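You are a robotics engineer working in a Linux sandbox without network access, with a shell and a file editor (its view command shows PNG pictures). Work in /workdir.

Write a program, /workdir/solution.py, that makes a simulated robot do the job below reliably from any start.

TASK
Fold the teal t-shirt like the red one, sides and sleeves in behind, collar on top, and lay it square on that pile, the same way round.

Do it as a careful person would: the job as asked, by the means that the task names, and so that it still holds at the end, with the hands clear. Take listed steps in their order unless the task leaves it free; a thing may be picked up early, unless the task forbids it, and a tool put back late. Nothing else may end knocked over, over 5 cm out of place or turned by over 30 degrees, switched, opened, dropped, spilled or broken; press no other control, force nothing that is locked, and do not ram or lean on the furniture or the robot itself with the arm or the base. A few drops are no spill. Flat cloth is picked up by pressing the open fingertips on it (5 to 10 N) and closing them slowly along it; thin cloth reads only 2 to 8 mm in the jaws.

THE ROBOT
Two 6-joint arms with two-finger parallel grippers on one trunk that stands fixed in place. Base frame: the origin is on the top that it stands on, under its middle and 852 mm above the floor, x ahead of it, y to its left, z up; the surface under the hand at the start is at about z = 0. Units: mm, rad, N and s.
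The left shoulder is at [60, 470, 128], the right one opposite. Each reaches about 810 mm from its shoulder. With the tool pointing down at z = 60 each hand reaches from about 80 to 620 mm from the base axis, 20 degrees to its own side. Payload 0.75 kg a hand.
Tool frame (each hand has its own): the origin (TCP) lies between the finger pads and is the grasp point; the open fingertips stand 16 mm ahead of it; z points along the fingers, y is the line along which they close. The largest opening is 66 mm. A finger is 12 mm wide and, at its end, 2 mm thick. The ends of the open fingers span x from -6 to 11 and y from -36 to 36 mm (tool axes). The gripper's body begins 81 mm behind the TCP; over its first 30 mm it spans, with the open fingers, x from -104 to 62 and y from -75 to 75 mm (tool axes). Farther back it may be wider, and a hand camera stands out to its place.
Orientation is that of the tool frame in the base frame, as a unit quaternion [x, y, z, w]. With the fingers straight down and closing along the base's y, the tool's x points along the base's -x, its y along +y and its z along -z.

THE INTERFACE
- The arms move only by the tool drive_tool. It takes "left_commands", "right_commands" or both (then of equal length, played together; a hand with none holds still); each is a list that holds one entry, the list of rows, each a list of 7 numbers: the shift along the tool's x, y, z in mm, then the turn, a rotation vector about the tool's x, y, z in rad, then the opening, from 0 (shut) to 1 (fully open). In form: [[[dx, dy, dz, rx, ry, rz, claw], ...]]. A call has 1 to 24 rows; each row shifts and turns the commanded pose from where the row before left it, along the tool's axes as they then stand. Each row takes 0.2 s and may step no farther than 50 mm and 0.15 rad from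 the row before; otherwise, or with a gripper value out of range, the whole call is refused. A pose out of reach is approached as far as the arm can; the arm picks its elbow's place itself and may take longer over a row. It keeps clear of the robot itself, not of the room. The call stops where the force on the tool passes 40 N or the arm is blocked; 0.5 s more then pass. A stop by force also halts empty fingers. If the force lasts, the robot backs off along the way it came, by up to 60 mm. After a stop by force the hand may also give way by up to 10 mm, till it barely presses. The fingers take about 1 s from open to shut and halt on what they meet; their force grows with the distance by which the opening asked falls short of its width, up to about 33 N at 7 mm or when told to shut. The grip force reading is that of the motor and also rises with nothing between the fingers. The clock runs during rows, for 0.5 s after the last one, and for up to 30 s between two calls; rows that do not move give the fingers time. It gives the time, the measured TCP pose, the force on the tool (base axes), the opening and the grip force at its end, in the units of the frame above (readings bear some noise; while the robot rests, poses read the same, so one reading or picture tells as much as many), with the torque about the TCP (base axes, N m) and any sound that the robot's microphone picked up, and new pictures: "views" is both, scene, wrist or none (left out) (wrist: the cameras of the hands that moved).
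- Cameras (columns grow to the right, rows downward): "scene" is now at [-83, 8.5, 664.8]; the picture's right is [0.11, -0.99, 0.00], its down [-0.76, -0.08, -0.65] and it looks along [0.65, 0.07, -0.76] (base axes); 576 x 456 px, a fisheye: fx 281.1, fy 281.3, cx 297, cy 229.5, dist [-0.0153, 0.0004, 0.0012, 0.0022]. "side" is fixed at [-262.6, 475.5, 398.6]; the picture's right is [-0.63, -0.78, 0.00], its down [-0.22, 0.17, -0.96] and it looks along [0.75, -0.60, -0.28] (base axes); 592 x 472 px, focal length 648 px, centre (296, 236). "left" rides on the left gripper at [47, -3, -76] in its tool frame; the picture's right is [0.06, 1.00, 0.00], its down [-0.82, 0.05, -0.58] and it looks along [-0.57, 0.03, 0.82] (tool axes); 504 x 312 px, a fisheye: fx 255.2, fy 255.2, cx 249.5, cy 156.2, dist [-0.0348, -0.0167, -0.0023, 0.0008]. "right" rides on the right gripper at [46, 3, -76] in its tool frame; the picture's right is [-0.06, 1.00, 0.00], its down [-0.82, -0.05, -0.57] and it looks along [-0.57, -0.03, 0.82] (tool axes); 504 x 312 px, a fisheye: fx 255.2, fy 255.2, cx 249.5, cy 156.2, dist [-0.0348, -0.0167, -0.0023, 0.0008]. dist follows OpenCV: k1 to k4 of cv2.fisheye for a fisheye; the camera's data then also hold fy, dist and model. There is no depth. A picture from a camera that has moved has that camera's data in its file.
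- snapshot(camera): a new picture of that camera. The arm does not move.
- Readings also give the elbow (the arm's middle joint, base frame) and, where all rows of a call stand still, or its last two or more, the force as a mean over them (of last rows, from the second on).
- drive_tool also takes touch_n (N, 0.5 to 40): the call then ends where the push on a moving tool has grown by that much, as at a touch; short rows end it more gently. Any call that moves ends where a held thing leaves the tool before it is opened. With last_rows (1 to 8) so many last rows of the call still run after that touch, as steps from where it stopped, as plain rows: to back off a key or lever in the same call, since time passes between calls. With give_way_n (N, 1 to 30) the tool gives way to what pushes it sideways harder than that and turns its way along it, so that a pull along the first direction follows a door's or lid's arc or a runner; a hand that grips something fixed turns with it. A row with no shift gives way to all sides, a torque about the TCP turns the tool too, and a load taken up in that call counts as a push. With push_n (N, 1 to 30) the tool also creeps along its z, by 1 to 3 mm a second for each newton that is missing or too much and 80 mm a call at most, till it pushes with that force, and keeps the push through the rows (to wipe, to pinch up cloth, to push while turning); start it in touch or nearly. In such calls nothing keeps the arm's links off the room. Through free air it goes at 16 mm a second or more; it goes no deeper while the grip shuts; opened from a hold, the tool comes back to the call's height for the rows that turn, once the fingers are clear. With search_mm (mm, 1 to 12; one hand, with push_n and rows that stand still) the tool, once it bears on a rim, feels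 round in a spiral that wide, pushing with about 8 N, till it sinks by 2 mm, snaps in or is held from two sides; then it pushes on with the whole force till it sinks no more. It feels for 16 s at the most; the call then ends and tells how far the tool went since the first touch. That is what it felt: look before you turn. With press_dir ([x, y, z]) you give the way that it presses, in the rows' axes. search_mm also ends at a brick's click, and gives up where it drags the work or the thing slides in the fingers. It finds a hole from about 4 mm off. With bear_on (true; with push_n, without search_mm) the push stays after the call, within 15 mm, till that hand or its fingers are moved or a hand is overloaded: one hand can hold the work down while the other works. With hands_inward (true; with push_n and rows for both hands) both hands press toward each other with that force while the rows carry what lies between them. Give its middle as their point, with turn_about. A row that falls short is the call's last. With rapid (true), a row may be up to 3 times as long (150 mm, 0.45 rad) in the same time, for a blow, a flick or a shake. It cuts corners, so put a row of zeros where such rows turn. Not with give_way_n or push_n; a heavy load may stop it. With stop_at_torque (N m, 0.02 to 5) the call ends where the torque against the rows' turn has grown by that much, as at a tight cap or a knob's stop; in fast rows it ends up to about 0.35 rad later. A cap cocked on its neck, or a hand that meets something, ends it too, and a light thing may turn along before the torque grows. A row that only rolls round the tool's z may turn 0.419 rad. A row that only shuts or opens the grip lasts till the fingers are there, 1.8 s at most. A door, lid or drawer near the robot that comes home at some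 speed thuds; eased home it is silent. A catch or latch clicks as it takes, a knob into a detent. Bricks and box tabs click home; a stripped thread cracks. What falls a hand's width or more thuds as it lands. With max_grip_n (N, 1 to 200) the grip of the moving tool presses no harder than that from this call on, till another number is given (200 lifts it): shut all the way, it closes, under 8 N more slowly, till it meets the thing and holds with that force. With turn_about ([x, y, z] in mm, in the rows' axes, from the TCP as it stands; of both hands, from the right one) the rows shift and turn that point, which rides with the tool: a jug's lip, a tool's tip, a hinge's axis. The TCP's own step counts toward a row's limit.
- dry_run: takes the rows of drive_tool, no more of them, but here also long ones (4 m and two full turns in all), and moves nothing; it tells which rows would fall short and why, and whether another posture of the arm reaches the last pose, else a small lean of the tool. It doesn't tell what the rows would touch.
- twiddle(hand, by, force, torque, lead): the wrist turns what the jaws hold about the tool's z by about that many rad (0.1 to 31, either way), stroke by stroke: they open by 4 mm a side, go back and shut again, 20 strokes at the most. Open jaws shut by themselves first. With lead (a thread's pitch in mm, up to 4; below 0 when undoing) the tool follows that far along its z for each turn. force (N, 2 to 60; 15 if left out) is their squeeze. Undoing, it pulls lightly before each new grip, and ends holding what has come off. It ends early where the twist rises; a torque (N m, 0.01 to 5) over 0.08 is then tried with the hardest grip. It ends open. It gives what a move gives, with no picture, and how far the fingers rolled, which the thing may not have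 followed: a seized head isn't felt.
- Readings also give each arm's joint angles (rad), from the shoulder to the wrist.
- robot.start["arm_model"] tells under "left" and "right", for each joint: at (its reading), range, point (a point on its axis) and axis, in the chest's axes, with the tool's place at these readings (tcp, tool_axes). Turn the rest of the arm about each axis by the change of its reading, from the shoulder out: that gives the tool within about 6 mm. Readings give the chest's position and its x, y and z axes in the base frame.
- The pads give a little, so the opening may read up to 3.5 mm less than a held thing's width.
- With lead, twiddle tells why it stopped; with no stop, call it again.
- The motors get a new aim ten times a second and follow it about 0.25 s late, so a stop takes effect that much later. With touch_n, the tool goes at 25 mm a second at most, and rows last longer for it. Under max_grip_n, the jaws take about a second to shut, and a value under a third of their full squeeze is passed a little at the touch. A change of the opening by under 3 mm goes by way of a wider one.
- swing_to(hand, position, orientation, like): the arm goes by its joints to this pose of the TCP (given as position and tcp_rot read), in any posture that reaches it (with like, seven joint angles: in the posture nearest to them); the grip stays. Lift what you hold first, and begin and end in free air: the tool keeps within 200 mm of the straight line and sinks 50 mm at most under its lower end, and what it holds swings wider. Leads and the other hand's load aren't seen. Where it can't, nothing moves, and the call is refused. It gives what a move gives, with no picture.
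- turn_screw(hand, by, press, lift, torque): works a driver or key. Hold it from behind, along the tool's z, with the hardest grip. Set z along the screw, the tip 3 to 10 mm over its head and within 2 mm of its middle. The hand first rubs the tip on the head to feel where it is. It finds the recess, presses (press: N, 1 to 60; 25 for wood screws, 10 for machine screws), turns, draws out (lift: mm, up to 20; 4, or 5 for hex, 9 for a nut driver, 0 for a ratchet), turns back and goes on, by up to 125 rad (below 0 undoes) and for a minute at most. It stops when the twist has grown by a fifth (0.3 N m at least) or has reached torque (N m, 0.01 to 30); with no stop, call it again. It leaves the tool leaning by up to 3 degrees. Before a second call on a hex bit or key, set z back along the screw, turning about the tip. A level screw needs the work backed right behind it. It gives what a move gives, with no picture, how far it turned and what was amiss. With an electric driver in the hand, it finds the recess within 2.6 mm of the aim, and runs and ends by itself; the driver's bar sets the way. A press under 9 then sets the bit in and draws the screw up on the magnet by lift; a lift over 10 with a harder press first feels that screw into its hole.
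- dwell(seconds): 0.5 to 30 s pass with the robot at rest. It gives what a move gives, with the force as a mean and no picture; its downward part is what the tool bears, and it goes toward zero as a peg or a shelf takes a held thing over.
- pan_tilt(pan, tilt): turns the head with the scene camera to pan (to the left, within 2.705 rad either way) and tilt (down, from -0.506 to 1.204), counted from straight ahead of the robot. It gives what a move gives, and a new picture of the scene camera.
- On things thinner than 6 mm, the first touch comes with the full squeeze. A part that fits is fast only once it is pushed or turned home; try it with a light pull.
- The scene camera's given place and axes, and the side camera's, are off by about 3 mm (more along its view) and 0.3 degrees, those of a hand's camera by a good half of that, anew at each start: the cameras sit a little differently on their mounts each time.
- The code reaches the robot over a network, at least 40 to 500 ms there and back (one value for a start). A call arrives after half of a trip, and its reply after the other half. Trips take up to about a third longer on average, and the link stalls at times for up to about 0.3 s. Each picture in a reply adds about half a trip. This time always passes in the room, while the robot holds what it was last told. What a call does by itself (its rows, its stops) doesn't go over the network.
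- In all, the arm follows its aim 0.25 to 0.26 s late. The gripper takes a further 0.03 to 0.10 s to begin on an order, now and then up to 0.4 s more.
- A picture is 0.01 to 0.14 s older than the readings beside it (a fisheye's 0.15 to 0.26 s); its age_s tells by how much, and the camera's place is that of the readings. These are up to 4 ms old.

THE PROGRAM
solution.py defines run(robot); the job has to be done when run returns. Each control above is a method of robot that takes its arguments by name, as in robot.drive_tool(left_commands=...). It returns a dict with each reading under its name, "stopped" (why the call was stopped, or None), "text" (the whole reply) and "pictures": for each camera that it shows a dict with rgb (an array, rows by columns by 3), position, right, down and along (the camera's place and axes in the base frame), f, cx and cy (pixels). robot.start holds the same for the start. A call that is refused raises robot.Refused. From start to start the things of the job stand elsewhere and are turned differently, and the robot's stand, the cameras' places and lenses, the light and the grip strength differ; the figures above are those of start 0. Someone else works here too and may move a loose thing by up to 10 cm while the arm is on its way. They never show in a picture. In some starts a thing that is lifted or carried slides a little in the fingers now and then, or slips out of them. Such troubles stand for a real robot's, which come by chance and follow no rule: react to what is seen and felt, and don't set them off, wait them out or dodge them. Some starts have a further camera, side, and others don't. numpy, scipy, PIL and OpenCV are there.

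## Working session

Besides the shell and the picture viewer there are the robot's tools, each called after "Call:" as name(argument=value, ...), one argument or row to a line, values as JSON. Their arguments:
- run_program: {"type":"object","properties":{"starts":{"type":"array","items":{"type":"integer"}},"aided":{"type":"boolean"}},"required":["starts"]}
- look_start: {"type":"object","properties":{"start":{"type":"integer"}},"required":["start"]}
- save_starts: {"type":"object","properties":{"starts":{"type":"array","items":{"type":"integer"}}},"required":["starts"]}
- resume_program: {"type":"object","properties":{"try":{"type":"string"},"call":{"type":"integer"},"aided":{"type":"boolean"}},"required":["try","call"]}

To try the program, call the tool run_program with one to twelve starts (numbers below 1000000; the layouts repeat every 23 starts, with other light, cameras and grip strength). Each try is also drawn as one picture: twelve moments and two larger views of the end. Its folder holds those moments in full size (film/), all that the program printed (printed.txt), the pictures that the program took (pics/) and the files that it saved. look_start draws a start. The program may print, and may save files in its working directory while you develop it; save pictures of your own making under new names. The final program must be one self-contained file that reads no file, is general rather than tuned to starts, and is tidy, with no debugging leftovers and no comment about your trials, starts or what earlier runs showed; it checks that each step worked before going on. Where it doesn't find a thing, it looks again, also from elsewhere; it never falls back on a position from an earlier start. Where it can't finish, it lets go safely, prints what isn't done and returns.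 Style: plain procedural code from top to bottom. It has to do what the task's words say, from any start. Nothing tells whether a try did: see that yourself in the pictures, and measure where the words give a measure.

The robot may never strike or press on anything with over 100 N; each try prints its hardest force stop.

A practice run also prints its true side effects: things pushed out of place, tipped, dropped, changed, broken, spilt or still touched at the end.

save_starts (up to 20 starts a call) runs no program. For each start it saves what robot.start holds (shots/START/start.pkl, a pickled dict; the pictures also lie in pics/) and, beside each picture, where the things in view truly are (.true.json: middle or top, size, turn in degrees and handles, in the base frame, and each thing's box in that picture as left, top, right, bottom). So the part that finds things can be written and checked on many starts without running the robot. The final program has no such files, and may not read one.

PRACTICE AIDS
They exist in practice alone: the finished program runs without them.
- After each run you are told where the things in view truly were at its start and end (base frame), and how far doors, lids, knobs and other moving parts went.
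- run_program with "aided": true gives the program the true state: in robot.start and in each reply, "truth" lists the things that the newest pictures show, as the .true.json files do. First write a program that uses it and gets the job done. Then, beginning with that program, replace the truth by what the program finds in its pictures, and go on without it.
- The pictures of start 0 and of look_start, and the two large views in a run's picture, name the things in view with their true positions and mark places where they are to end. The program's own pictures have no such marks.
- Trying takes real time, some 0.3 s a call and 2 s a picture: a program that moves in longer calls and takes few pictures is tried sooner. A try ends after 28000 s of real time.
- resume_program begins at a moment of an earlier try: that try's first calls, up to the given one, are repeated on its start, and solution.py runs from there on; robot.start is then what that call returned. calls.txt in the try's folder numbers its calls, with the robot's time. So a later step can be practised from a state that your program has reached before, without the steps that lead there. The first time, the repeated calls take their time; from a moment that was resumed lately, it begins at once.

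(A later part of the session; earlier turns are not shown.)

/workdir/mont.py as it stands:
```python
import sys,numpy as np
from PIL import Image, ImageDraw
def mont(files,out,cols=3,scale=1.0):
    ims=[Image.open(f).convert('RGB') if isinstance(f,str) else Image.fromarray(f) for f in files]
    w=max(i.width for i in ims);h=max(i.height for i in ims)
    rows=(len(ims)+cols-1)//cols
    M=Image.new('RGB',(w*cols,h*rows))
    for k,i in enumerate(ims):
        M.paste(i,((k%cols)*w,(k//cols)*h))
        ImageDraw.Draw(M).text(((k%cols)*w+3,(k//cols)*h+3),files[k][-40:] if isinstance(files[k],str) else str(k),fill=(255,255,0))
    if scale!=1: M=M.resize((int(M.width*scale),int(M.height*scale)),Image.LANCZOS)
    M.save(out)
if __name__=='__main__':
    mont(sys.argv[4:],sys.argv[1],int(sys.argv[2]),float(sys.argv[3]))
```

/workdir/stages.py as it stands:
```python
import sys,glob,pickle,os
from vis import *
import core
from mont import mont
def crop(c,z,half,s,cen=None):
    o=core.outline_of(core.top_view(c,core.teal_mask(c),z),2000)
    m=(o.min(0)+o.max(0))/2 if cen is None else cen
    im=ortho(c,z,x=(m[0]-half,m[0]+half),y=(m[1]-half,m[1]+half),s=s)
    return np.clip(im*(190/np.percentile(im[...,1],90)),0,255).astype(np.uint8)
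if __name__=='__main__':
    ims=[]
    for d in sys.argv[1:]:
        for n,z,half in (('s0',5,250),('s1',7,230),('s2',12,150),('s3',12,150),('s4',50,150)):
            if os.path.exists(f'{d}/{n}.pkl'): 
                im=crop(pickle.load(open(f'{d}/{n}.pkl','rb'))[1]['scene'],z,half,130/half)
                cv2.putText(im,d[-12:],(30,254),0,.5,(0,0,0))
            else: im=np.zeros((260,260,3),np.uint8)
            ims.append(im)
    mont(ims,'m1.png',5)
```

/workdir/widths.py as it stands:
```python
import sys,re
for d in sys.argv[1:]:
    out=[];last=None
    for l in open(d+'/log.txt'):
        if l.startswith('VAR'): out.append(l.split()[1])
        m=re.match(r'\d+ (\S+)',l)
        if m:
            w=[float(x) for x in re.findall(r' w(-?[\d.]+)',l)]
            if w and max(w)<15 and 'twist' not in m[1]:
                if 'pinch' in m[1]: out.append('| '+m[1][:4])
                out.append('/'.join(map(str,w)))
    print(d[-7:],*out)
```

```bash
cd /workdir; cat > show.sh <<'E'
#!/bin/bash
# show.sh RUN : montages ordered by variant
L=($(for d in runs/$1_start*; do echo "$(grep -m1 VAR $d/log.txt | cut -d' ' -f2) $d"; done | sort -n | cut -d' ' -f2))
python3 stages.py ${L[@]:0:6}; cp m1.png m2.png; [ ${#L[@]} -gt 6 ] && python3 stages.py ${L[@]:6:6}
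python3 widths.py ${L[@]}
grep -H -E "stopped|short by|leant" runs/$1_start*/log.txt | sed 's/|.*w[0-9.]* //' | cut -c1-220 | head -20
E
chmod +x show.sh; ./show.sh 010
```

```text
start19 0 | side 2.2/4.0 2.2/3.2 | side 3.0/4.0 3.0/2.2 | half 3.8/4.5 3.8/4.2 3.8/4.2 | flip 4.5/6.0 4.0/5.5 4.0/4.5 | carr 7.0 5.0 5.0 4.8
start11 1 | side 3.0/3.6 3.0/2.1 | side 2.7/1.8 2.7/0.0 2.7/0.0
_start0 2 | side 2.2/2.5 2.2/2.2 | side 2.3/2.0 2.3/2.0 | half 5.4/4.9 3.1/3.3 3.1/3.3 | flip 8.0/7.3 6.6/7.2 6.6/7.2 | carr 8.2 7.1 7.1 7.1
start13 3 | side 4.0/3.1 2.5/2.8 | side 2.5/2.5 2.5/2.5 | half 5.9/6.2 3.4/4.7 | flip 8.1/7.4 6.5/5.3 6.5/5.3 | carr 8.1 6.8 6.8 6.8
start10 4 | side 2.5/2.8 2.5/2.2 | side 2.5/2.8 2.5/2.8 | half 6.2/3.1 3.7/3.1 3.7/3.1 | flip 7.4/7.8 4.7/6.2 3.1/6.2 | carr 7.4 6.5 6.5 6.5
start17 5 | side 2.7/3.0 2.7/2.7 | side 2.7/2.7 2.7/2.7 | half 4.6/4.6 4.2/4.6 4.2/4.6 | flip 4.6/6.8 4.2/6.1 4.2/6.1 | carr 4.6 4.2 4.2 4.2
_start4 6 | side 2.9/3.4 2.9/3.3 | side 2.9/2.2 2.9/2.2 | pinc 3.5/4.3 3.4/4.2 3.4/4.2 | flip 7.0/7.8 6.0/7.0 6.0/7.0 | carr 3.9 3.0 3.0 3.0
_start3 7 | side 2.9/2.8 2.8/2.7 | side 2.2/2.4 2.2/2.4 | half 4.3/3.6 3.9/3.6 3.9/3.6 | flip 7.3/7.0 7.0/6.3 7.1/6.3 | carr 6.9 6.3 6.3 6.2
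_start1 8 | side 2.9/3.0 2.9/3.2 | side 2.2/3.7 2.2/3.4
start43 9 | side 2.4/0.0 2.4/0.0 | side 2.7/4.2 2.7/2.7 | half 3.0/3.6 3.0/3.3 3.0/3.3 | flip 3.3/7.2 3.0/6.6 3.0/6.6 | carr 7.2 6.9 6.9 6.9
_start2 10 | side 2.2/2.8 2.2/2.8
start20 11 | side 3.8/3.0 3.0/2.4 | side 3.0/3.0 2.7/2.7 | half 3.8/4.3 3.5/3.8 3.5/3.8 | flip 7.6/7.0 7.0/5.1 7.0/5.1 | carr 7.3 6.5 6.5 6.5
runs/010_start1/log.txt:96 half_fold/pinch the measured one
runs/010_start1/log.txt:98 pinch/move the measured one
runs/010_start1/log.txt:100 move/move the measured one
runs/010_start1/log.txt:    raise Trouble(f"an arm is held up ({reply['stopped']})")
runs/010_start1/log.txt:<run_path>.Trouble: an arm is held up (stopped in row 4 (right hand): the force on the tool passed its limit at 50 N (the readings are from after the stop); the commanded pose is now the measured 
runs/010_start11/log.txt:96 run2/side_fold the measured one
runs/010_start11/log.txt:115 half_fold/pinch the measured one
runs/010_start11/log.txt:116 pinch/move the measured one
runs/010_start11/log.txt:118 move/move the measured one
runs/010_start11/log.txt:    raise Trouble(f"an arm is held up ({reply['stopped']})")
runs/010_start11/log.txt:<run_path>.Trouble: an arm is held up (stopped in row 5 (right hand): the force on the tool passed its limit at 48 N (the readings are from after the stop); the commanded pose is now the measured
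runs/010_start20/log.txt:119 half_fold/pinch the measured one
runs/010_start20/log.txt:121 pinch/move the measured one
runs/010_start4/log.txt:114 half_fold/pinch the measured one
runs/010_start43/log.txt:107 half_fold/pinch the measured one
```

View /workdir/m2.png

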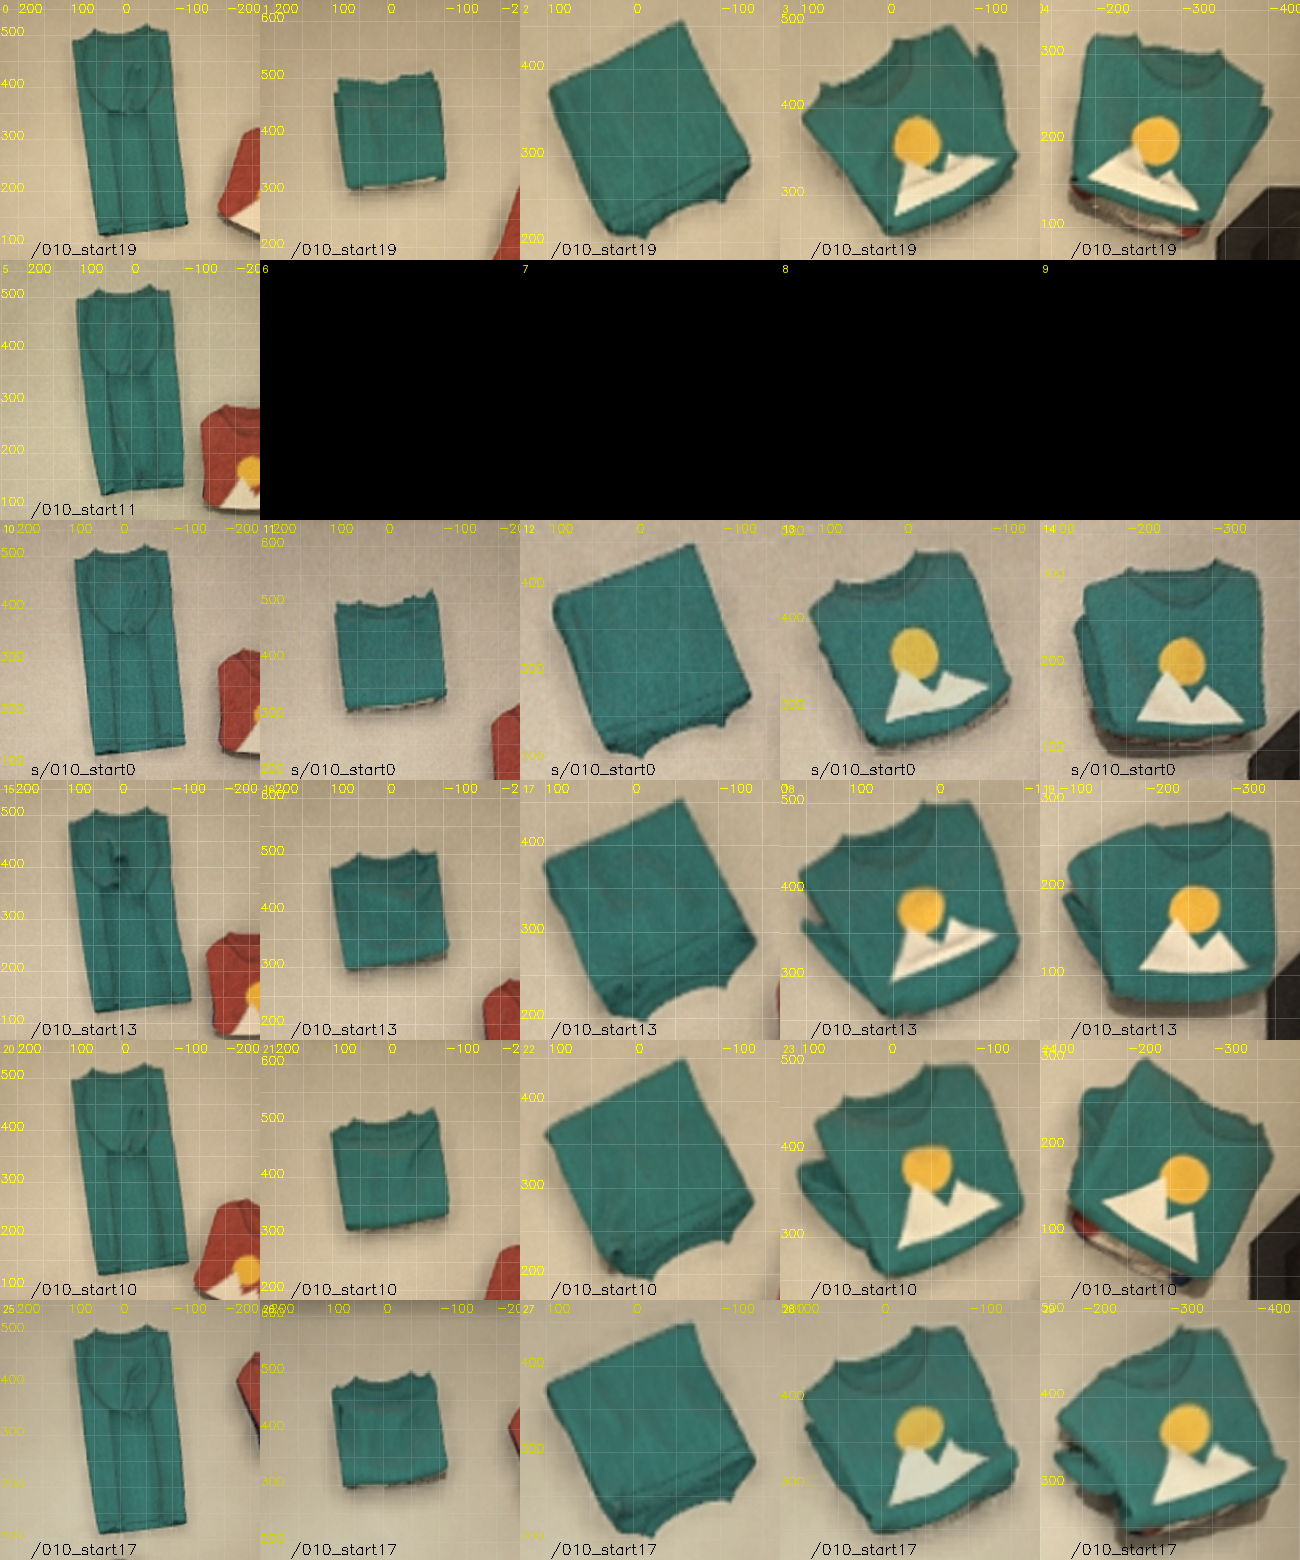

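View /workdir/m1.png

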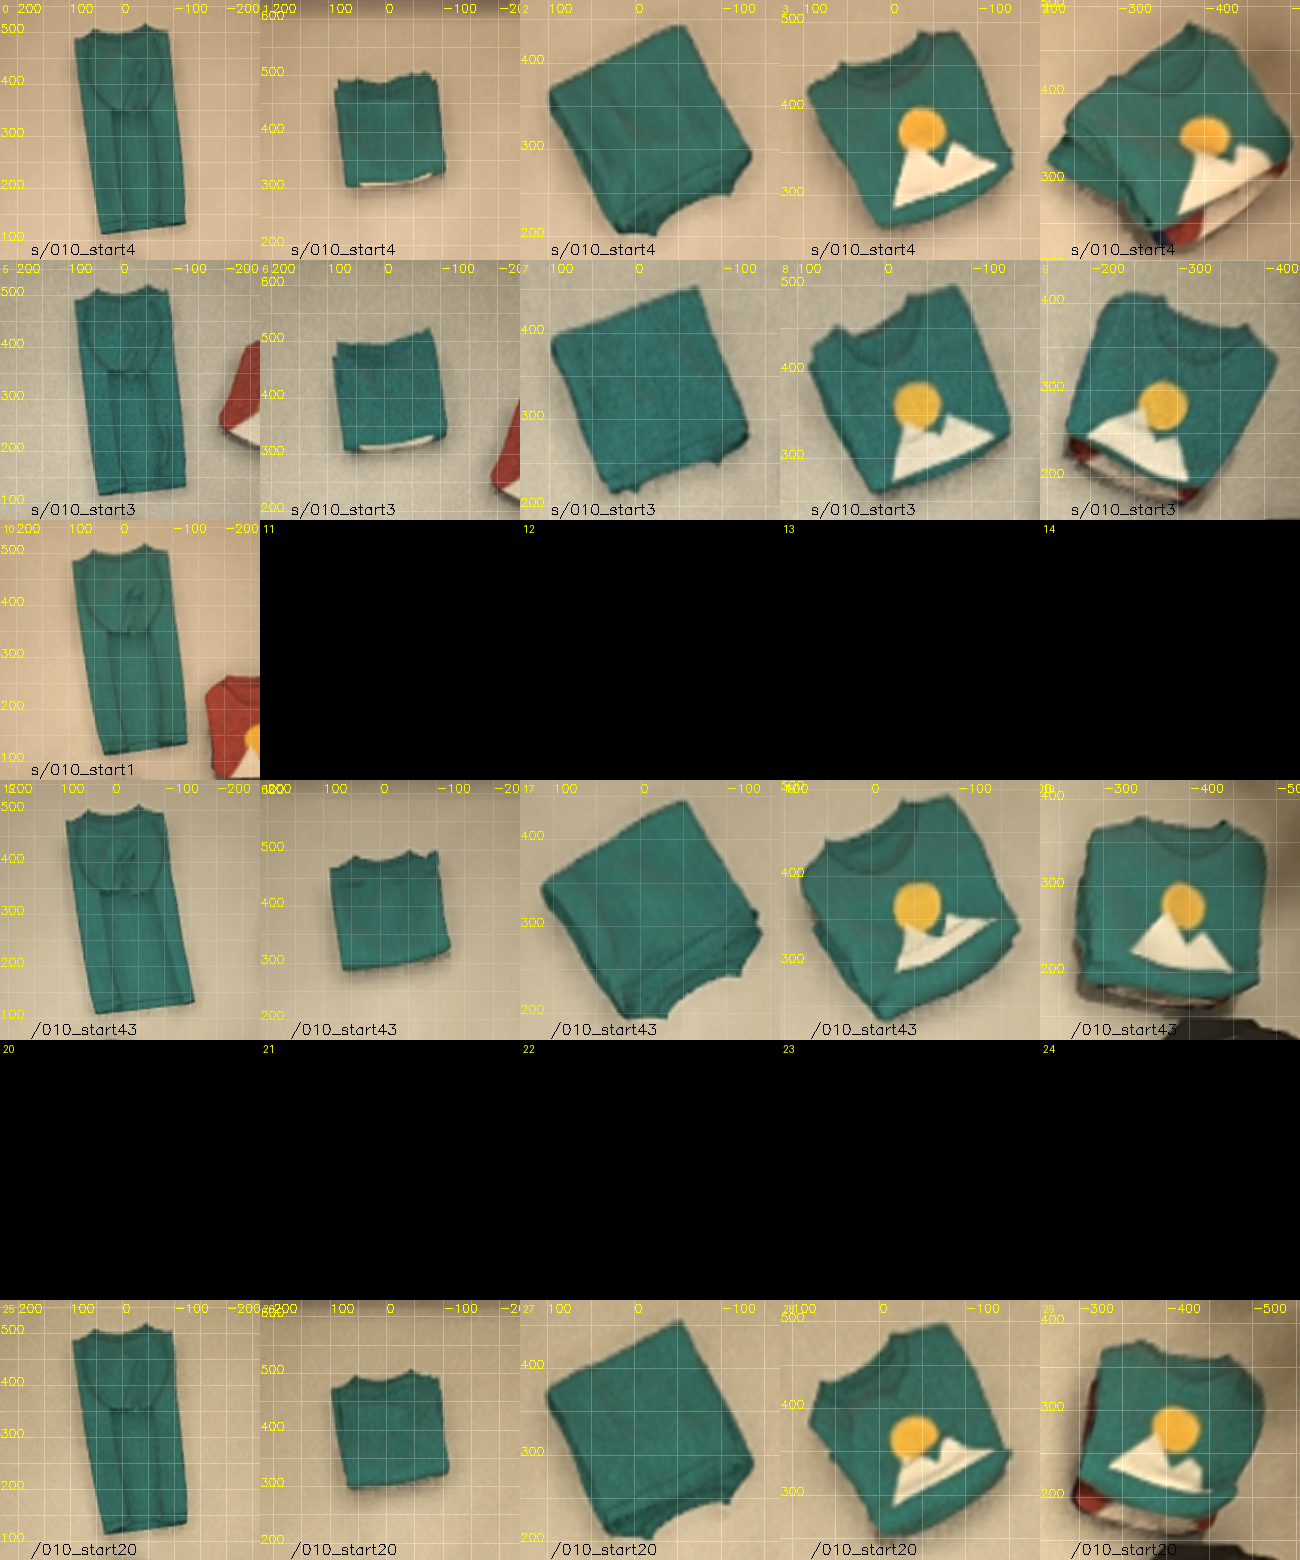

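```bash
cd /workdir && ls && cat core.py
```

```text
an1.py
an2.py
an3.py
cal.py
cal2.py
core.py
core_v1.py
dev.py
e1.py
e2.py
e3.py
e4.py
e5.py
e6.py
e7.py
e8.py
fake.py
fake2.py
kin.py
lib0.py
m1.png
m2.png
mont.py
o.png
pics
runs
shots
show.sh
solution.py
stages.py
start0
tp.py
var
vis.py
widths.py
import cv2
import numpy as np
from scipy.optimize import least_squares
from scipy.spatial import cKDTree
from scipy.spatial.transform import Rotation

HANDS = ("left", "right")
SIDE = {"left": 1, "right": -1}
JOINTS = [0, 1, 3, 4, 5, 6]
JOINT_STIFFNESS = np.array([43, 265, 227, 30, 37, 10]) * 1000.0
SHOULDER_LAG = 0.027
WRIST_TO_TIP = 216.0
FULL_REACH = 594.0
EASY_REACH = 572.0
LINK = 303.0
STEEPEST_UPPER_ARM = 1.75
TIP = np.array([2.0, 0.0, 16.0])
UP = np.array([0.0, 0.0, 1.0])
FULL_OPEN = 66.0
MAP_CORNER = np.array([-100.0, -650.0])
MAP_SIZE = (800, 1250)
arms = {}
seen = {}


class Trouble(Exception):
    """A step has not worked."""


# ---------------------------------------------------------------- geometry

def unit(vector):
    return np.asarray(vector, float) / max(np.linalg.norm(vector), 1e-9)


def at_most(vector, length):
    return unit(vector) * min(np.linalg.norm(vector), length)


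def left_of(direction):
    return np.array([-direction[1], direction[0]])


def heading(direction):
    return float(np.arctan2(direction[1], direction[0]))


def toward(angle):
    return np.array([np.cos(angle), np.sin(angle)])


def wrap(angle, period=2 * np.pi):
    return (angle + period / 2) % period - period / 2


def turn_matrix(rotation_vector):
    return cv2.Rodrigues(np.array(rotation_vector, float))[0]


def pose(place, height, yaw, opening, lean=(0.0, 0.0), press=0.0):
    """Fingertip x, y, z, yaw, lean of the fingers toward x and y, opening (mm), downward push (N)."""
    return np.array([place[0], place[1], height, yaw, lean[0], lean[1], opening, press], float)


def tool_frame(hand_pose):
    axes = (turn_matrix([hand_pose[5], -hand_pose[4], 0]) @ turn_matrix(UP * hand_pose[3])
            @ np.diag([-1.0, 1.0, -1.0]))
    return hand_pose[:3] - axes @ TIP, axes


# ---------------------------------------------------------------- arms

def forward(hand, angles):
    """TCP place, tool axes and Jacobian for six joint angles."""
    model = arms[hand]["model"]
    turn, shift, axes, points = np.eye(3), arms[hand]["chest"], [], []
    for angle, joint in zip(angles, JOINTS):
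        axis, point = unit(model["axis"][joint]), np.array(model["point"][joint])
        axes.append(turn @ axis)
        points.append(turn @ point + shift)
        step = turn_matrix(axis * (angle - model["at"][joint]))
        shift = shift + turn @ (point - step @ point)
        turn = turn @ step
    place = turn @ model["tcp"] + shift
    jacobian = np.vstack([np.cross(axes, place - np.array(points)).T, np.transpose(axes)])
    return place, turn @ arms[hand]["tool_axes"], jacobian


def inverse(hand, place, axes, angles):
    for _ in range(30):
        now_place, now_axes, jacobian = forward(hand, angles)
        error = np.r_[place - now_place, Rotation.from_matrix(axes @ now_axes.T).as_rotvec()]
        if np.abs(error[:3]).max() < 0.05 and np.abs(error[3:]).max() < 5e-4:
            return angles
        step = np.linalg.lstsq(jacobian, error, rcond=None)[0]
        angles = angles + step * min(1.0, 0.3 / np.abs(step).max())
    raise Trouble(f"the {hand} hand cannot reach {place.round()}")


def set_up(robot):
    start = robot.start
    for hand in HANDS:
        model, chest = start["arm_model"][hand], np.array(start["chest position"])
        place = np.array(start[hand + "_position"])
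        axes = Rotation.from_quat(start[hand + "_tcp_rot"]).as_matrix()
        tip = place + axes @ TIP
        arms[hand] = {
            "model": model, "chest": chest, "shoulder": chest + model["point"][1],
            "tool_axes": Rotation.from_matrix(np.transpose(model["tool_axes"])).as_matrix(),
            "offsets": np.zeros(9), "angles": np.array(model["at"])[JOINTS],
            "aim": (place, axes), "lead": 0.0, "unsure": False, "reply": start,
            "pose": pose(tip, tip[2], heading(-axes[:, 0]), start[hand + "_width"])}


def true_frame(hand, reply, offsets=None):
    offsets = arms[hand]["offsets"] if offsets is None else offsets
    place, axes, _ = forward(hand, np.array(reply[hand + "_joint angles"])[JOINTS] + offsets[:6])
    return place + offsets[6:], axes


def fingertips(hand):
    place, axes = true_frame(hand, arms[hand]["reply"])
    return place + axes @ TIP


def width(hand):
    return arms[hand]["reply"][hand + "_width"]


def rows_for(hand, poses):
    """drive_tool rows through the poses, and the arm's state after them."""
    arm = arms[hand]
    angles, lead, (last_place, last_axes), rows = arm["angles"], arm["lead"], arm["aim"], []
    for hand_pose in poses:
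        place, axes = tool_frame(hand_pose)
        before, angles = angles, inverse(hand, place - arm["offsets"][6:], axes, angles)
        levers = forward(hand, angles)[2][2]
        most = 0.0 if hand_pose[7] > 0 else SHOULDER_LAG * (levers[1] / 550) ** 2
        lead = np.clip(lead + np.clip(3 * (before[1] - angles[1]), -0.015, 0.015), 0.0, max(most, lead - 0.015, 0.0))
        aim = angles - arm["offsets"][:6] - hand_pose[7] * levers / JOINT_STIFFNESS
        aim[1] -= lead
        place, axes, _ = forward(hand, aim)
        shift = at_most(last_axes.T @ (place - last_place), 49.0)
        turn = at_most(Rotation.from_matrix(last_axes.T @ axes).as_rotvec(), 0.148)
        rows.append(np.r_[shift, turn, np.clip(hand_pose[6] / FULL_OPEN, 0, 1)].tolist())
        last_place, last_axes = last_place + last_axes @ shift, last_axes @ turn_matrix(turn)
    return rows, {"angles": angles, "lead": lead, "aim": (last_place, last_axes), "pose": poses[-1]}


def aim_as_read(hand):
    reply = arms[hand]["reply"]
    arms[hand]["aim"] = np.array(reply[hand + "_position"]), Rotation.from_quat(reply[hand + "_tcp_rot"]).as_matrix()
    arms[hand]["lead"] = 0.0


def tracks_for(paths, step, turn, grip):
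    """The paths cut into short steps, the same number for each hand."""
    tracks = {hand: [arms[hand]["pose"]] for hand in paths}
    for goals in zip(*paths.values()):
        goals = [in_reach(hand, goal, limit=FULL_REACH) for hand, goal in zip(paths, goals)]
        gaps = [goal - tracks[hand][-1] for hand, goal in zip(paths, goals)]
        count = int(np.ceil(max(max((np.linalg.norm(gap[:3]) + abs(gap[7])) / step, np.linalg.norm(gap[3:6]) / turn,
                                    abs(gap[6]) / grip, 1) for gap in gaps)))
        for hand, goal in zip(paths, goals):
            tracks[hand] += list(np.linspace(tracks[hand][-1], goal, count + 1)[1:])
    return {hand: track[1:] for hand, track in tracks.items()}


def move(robot, paths, step=38.0, turn=0.12, grip=20.0, rest=0, views="none", tries=3):
    """Takes one hand or both through their lists of poses, in step with each other."""
    tracks = {hand: track + track[-1:] * rest for hand, track in tracks_for(paths, step, turn, grip).items()}
    length = max(map(len, tracks.values()))
    for first in range(0, length, 24):
        plans = {hand: rows_for(hand, track[first:first + 24]) for hand, track in tracks.items()}
        reply = robot.drive_tool(views=views if first + 24 >= length else "none",
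                                 **{hand + "_commands": [plan[0]] for hand, plan in plans.items()})
        for hand in HANDS:
            arms[hand].update(plans[hand][1] if hand in plans else {}, reply=reply)
        dev_log(reply, paths)  # DEV
        if reply["stopped"] or any(np.linalg.norm(fingertips(hand) - arms[hand]["pose"][:3]) > 45 for hand in paths):
            gaps = sum(np.linalg.norm(np.array(track[first:first + 24])[:, :3] - fingertips(hand), axis=1)
                       for hand, track in tracks.items())
            done = first + int(np.argmin(gaps))
            for hand in paths:
                aim_as_read(hand)
                arms[hand].update(unsure=True, pose=np.r_[fingertips(hand), tracks[hand][done][3:7], 0.0])
            if tries == 1:
                raise Trouble(f"an arm is held up ({reply['stopped']})")
            return move(robot, {hand: track[done:] for hand, track in tracks.items()}, min(step, 20), turn, grip,
                        views=views, tries=tries - 1)
    return reply


def in_reach(hand, hand_pose, way=None, limit=EASY_REACH):
    """The pose, leant just enough that the arm neither stretches too far nor swings its elbow out behind."""
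    shoulder, new = arms[hand]["shoulder"] + arms[hand]["offsets"][6:], hand_pose.copy()
    outward = unit(new[:2] - shoulder[:2])
    for _ in range(100):
        wrist = new[:3] - WRIST_TO_TIP * tool_frame(new)[1][:, 2] - shoulder
        distance = np.linalg.norm(wrist)
        if distance > limit:
            new[4:6] += 0.01 * (outward if way is None else way)
        elif np.arcsin(wrist[2] / distance) + np.arccos(distance / (2 * LINK)) > STEEPEST_UPPER_ARM:
            new[4:6] -= 0.01 * outward
        else:
            return new
    raise Trouble(f"the {hand} hand cannot reach {hand_pose[:3].round()}")


def changed(hand, shift=(0.0, 0.0), height=None, opening=None, press=0.0):
    """The hand's present pose with a few things changed."""
    new = arms[hand]["pose"].copy()
    new[:2] += shift
    new[2] = new[2] if height is None else height
    new[6] = new[6] if opening is None else opening
    new[7] = press
    return new


# ---------------------------------------------------------------- seeing

def distortion(camera, angle):
    return 1 + sum(k * angle ** (2 * n + 2) for n, k in enumerate(camera["dist"]))


def project(camera, points):
    offset = points - camera["position"]
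    x, y, z = (offset @ camera[axis] for axis in ("right", "down", "along"))
    radius = np.hypot(x, y) + 1e-9
    angle = np.arctan2(radius, z)
    scale = angle * distortion(camera, angle) / radius
    return camera["cx"] + camera["f"] * x * scale, camera["cy"] + camera["fy"] * y * scale


def rays(camera, pixels):
    x = (pixels[:, 0] - camera["cx"]) / camera["f"]
    y = (pixels[:, 1] - camera["cy"]) / camera["fy"]
    angle = radius = np.hypot(x, y) + 1e-9
    for _ in range(10):
        angle = radius / distortion(camera, angle)
    local = np.c_[x * np.sin(angle) / radius, y * np.sin(angle) / radius, np.cos(angle)]
    return local @ np.array([camera["right"], camera["down"], camera["along"]])


def on_plane(origin, directions, height):
    return origin[:2] + directions[:, :2] * (height - origin[2]) / np.minimum(directions[:, 2:], -0.05)


def balanced(camera):
    """Red, green and blue of a picture, each relative to the bright table top."""
    image = cv2.GaussianBlur(camera["rgb"].astype(np.float32), (0, 0), 0.8)
    red, green = image[..., 0], image[..., 1]
    plain = image[(red > 0.85 * green) & (red < 1.5 * green) & (green > 60)]
    if len(plain) < 200:
        return cv2.split(image / 180)
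    return cv2.split(image / np.median(plain[plain[:, 1] >= np.median(plain[:, 1])], axis=0))


def teal_mask(camera):
    red, green, blue = balanced(camera)
    mask = ((green - red) / (green + red + 0.1) > 0.11) & (blue < 1.6 * green)
    return cv2.morphologyEx(mask.astype(np.uint8), cv2.MORPH_OPEN, np.ones((3, 3)))


def top_view(camera, mask, height):
    """A picture's mask laid on a level plane: one cell per mm, rows along x, columns along y."""
    x, y = np.mgrid[0:MAP_SIZE[0]:5, 0:MAP_SIZE[1]:5] + 2.0
    grid = np.dstack([x + MAP_CORNER[0], y + MAP_CORNER[1], np.full_like(x, height)])
    columns, rows = (cv2.resize(part.astype(np.float32), MAP_SIZE[::-1]) for part in project(camera, grid))
    return (cv2.remap(mask * 255, columns, rows, cv2.INTER_LINEAR) > 127).astype(np.uint8)


def outline_of(view, least_area=8000):
    contours, _ = cv2.findContours(view, cv2.RETR_EXTERNAL, cv2.CHAIN_APPROX_NONE)
    largest = max(contours, key=cv2.contourArea, default=None)
    if largest is None or cv2.contourArea(largest) < least_area:
        return None
    return largest[:, 0, ::-1] + MAP_CORNER


def edge_pixels(camera):
    """Pixels where the teal cloth borders on the table."""
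    mask = cv2.morphologyEx(teal_mask(camera), cv2.MORPH_OPEN, np.ones((5, 5)))
    table = ((balanced(camera)[0] > 0.42) & (mask == 0)).astype(np.uint8)
    border = cv2.morphologyEx(mask, cv2.MORPH_GRADIENT, np.ones((3, 3)))
    return np.argwhere(border & cv2.dilate(table, np.ones((5, 5))))[:, ::-1]


def hand_camera(hand, reply, offsets=None):
    """A hand's picture with its camera put where the calibrated arm has it."""
    camera = dict(reply["pictures"][hand])
    place, axes = true_frame(hand, reply, offsets)
    turn = axes @ Rotation.from_quat(reply[hand + "_tcp_rot"]).as_matrix().T
    camera["position"] = place + turn @ (camera["position"] - np.array(reply[hand + "_position"]))
    for axis in ("right", "down", "along"):
        camera[axis] = turn @ camera[axis]
    return camera


def outline_misses(offsets, hand, sights, tree):
    misses = []
    for reply, pixels in sights:
        camera = hand_camera(hand, reply, offsets)
        directions = rays(camera, pixels)
        weight = np.minimum(1, 300 * directions[:, 2] ** 2 / reply["pictures"][hand]["position"][2])
        miss = tree.query(on_plane(camera["position"], directions, 3.0))[0] * weight
        misses.append(np.sqrt(np.log1p((miss / 3) ** 2)))
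    return np.r_[np.concatenate(misses), np.degrees(offsets[:6]) * [1, 1, 1, 0.3, 0.3, 0.3], offsets[6:] * 0.2]


def fit_offsets(hand, replies, outline):
    sights = [(reply, edge_pixels(reply["pictures"][hand])[::9]) for reply in replies]
    fit = least_squares(outline_misses, np.zeros(9), x_scale=[0.01] * 6 + [4.0] * 3, max_nfev=40,
                        args=(hand, sights, cKDTree(outline)))
    return fit.x, float(np.median(fit.fun))


def crossing(outline, origin, direction, band=4.0):
    """How far along direction from origin the outline is last crossed."""
    offset = outline - origin
    near = np.abs(offset @ left_of(direction)) < band
    if not near.any():
        raise Trouble("the shirt is not where it was laid")
    along = offset[near] @ direction
    return float(np.mean(along[along > along.max() - 2 * band]))


def inside_points(outline, spacing=4):
    view = np.zeros(MAP_SIZE, np.uint8)
    cv2.fillPoly(view, [np.round(outline - MAP_CORNER)[:, ::-1].astype(np.int32)], 1)
    return np.argwhere(view[::spacing, ::spacing]) * spacing + MAP_CORNER


def flat_shirt(outline):
    """Middle of the hem, direction to the collar and measures of the spread-out shirt."""
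    middle, tree = inside_points(outline).mean(axis=0), cKDTree(outline)
    offset = outline[::6] - middle
    angles = np.radians(np.arange(-90, 90, 0.5))
    misses = [tree.query(middle + 2 * np.outer(offset @ toward(a), toward(a)) - offset)[0].mean() for a in angles]
    up = toward(angles[np.argmin(misses)])
    if offset[np.argmax(np.abs(offset @ left_of(up)))] @ up < 0:
        up = -up
    across = left_of(up)
    hem = middle - up * crossing(outline, middle, -up, 30)
    along, aside = (outline - hem) @ up, (outline - hem) @ across
    waist = hem + up * along.max() / 4
    return {"hem": hem, "up": up, "length": along.max(), "span": np.ptp(aside), "lopsided": min(misses),
            "width": crossing(outline, waist, across, 20) + crossing(outline, waist, -across, 20),
            "cuff": (along[aside.argmax()] + along[aside.argmin()]) / 2}


def park_pose(hand):
    return pose([320, 410 * SIDE[hand]], 230, -0.8 * SIDE[hand], 40)


def look(robot, low=4.0, high=4.0):
    reply = move(robot, {hand: [in_reach(hand, changed(hand, height=max(110, arms[hand]["pose"][2]))), park_pose(hand)] for hand in HANDS},
                 views="scene")
    for hand in HANDS:
        if arms[hand]["unsure"]:
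            dev_print("resync", hand, arms[hand]["aim"][0] - reply[hand + "_position"])  # DEV
            aim_as_read(hand)
            arms[hand]["unsure"] = False
    camera = seen["scene"] = reply["pictures"]["scene"]
    return outline_of(top_view(camera, teal_mask(camera), low) & top_view(camera, teal_mask(camera), high))


def calibrate(robot):
    outline = look(robot)
    middle = outline.mean(axis=0)
    x, y = np.clip(middle[0], 280, 380), np.clip(middle[1], 0, 80)
    tours = {"left": [((x, y + 230), 220, -1.57), ((x + 70, y + 200), 120, -0.3), ((x - 110, y + 170), 130, -2.3),
                      ((x + 10, 30), 170, -0.6), ((230, -40), 150, -2.0)],
             "right": [((230, 50), 150, 2.0), ((x + 10, -10), 170, 0.9), ((x - 90, y - 190), 140, 2.2),
                       ((x + 60, y - 330), 160, 1.3), ((x, y - 380), 240, 1.57)]}
    replies = []
    for stops in zip(*tours.values()):
        replies.append(move(robot, {hand: [pose(*stop, FULL_OPEN)] for hand, stop in zip(tours, stops)},
                            rest=4, views="wrist"))
    for hand in HANDS:
        arms[hand]["offsets"], miss = fit_offsets(hand, replies, outline)
        dev_print(hand, np.degrees(arms[hand]["offsets"][:6]).round(1), arms[hand]["offsets"][6:].round(1), miss)  # DEV


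def red_mask(camera):
    red, green, _ = balanced(camera)
    return ((red - green) / (red + green + 0.15) > 0.19).astype(np.uint8)


def side_lines(outline, middle, up, reach):
    """Direction, centre line and width given by the two long sides within reach of the middle."""
    for _ in range(2):
        across, stations = left_of(up), np.linspace(-reach, reach, 11)
        left = np.array([crossing(outline, middle + up * s, across) for s in stations])
        right = np.array([crossing(outline, middle + up * s, -across) for s in stations])
        slope, shift = np.polyfit(stations, (left - right) / 2, 1)
        middle, up = middle + across * shift, unit(up + across * slope)
    return middle, up, left + right


def find_pile(camera, height=33.0):
    view = cv2.morphologyEx(top_view(camera, red_mask(camera), height), cv2.MORPH_OPEN, np.ones((5, 5)))
    for contour in sorted(cv2.findContours(view, cv2.RETR_EXTERNAL, cv2.CHAIN_APPROX_NONE)[0],
                          key=cv2.contourArea, reverse=True):
        hull = cv2.convexHull(contour)
        corners = cv2.boxPoints(cv2.minAreaRect(hull))[:, ::-1] + MAP_CORNER
        sides = np.linalg.norm(corners[1:3] - corners[:2], axis=1)
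        if sides.min() < 140 or sides.max() > 260 or cv2.contourArea(contour) < 0.55 * sides.prod():
            continue
        outline = outline_of(cv2.fillPoly(np.zeros_like(view), [hull], 1))
        gaps = cKDTree(outline).query(corners)[0]
        end = int(np.argmax(gaps + np.roll(gaps, 1)))
        middle = corners.mean(axis=0)
        middle, up, widths = side_lines(outline, middle, unit(corners[end] + corners[end - 1] - 2 * middle), 50)
        along = (outline - middle) @ up
        near, far = -crossing(outline, middle, -up, 30), along.max()
        return {"middle": middle + up * (near + far) / 2, "up": up, "width": widths.mean(), "length": far - near,
                "gaps":np.roll(gaps,1-end), "outline": outline}
    return None
```

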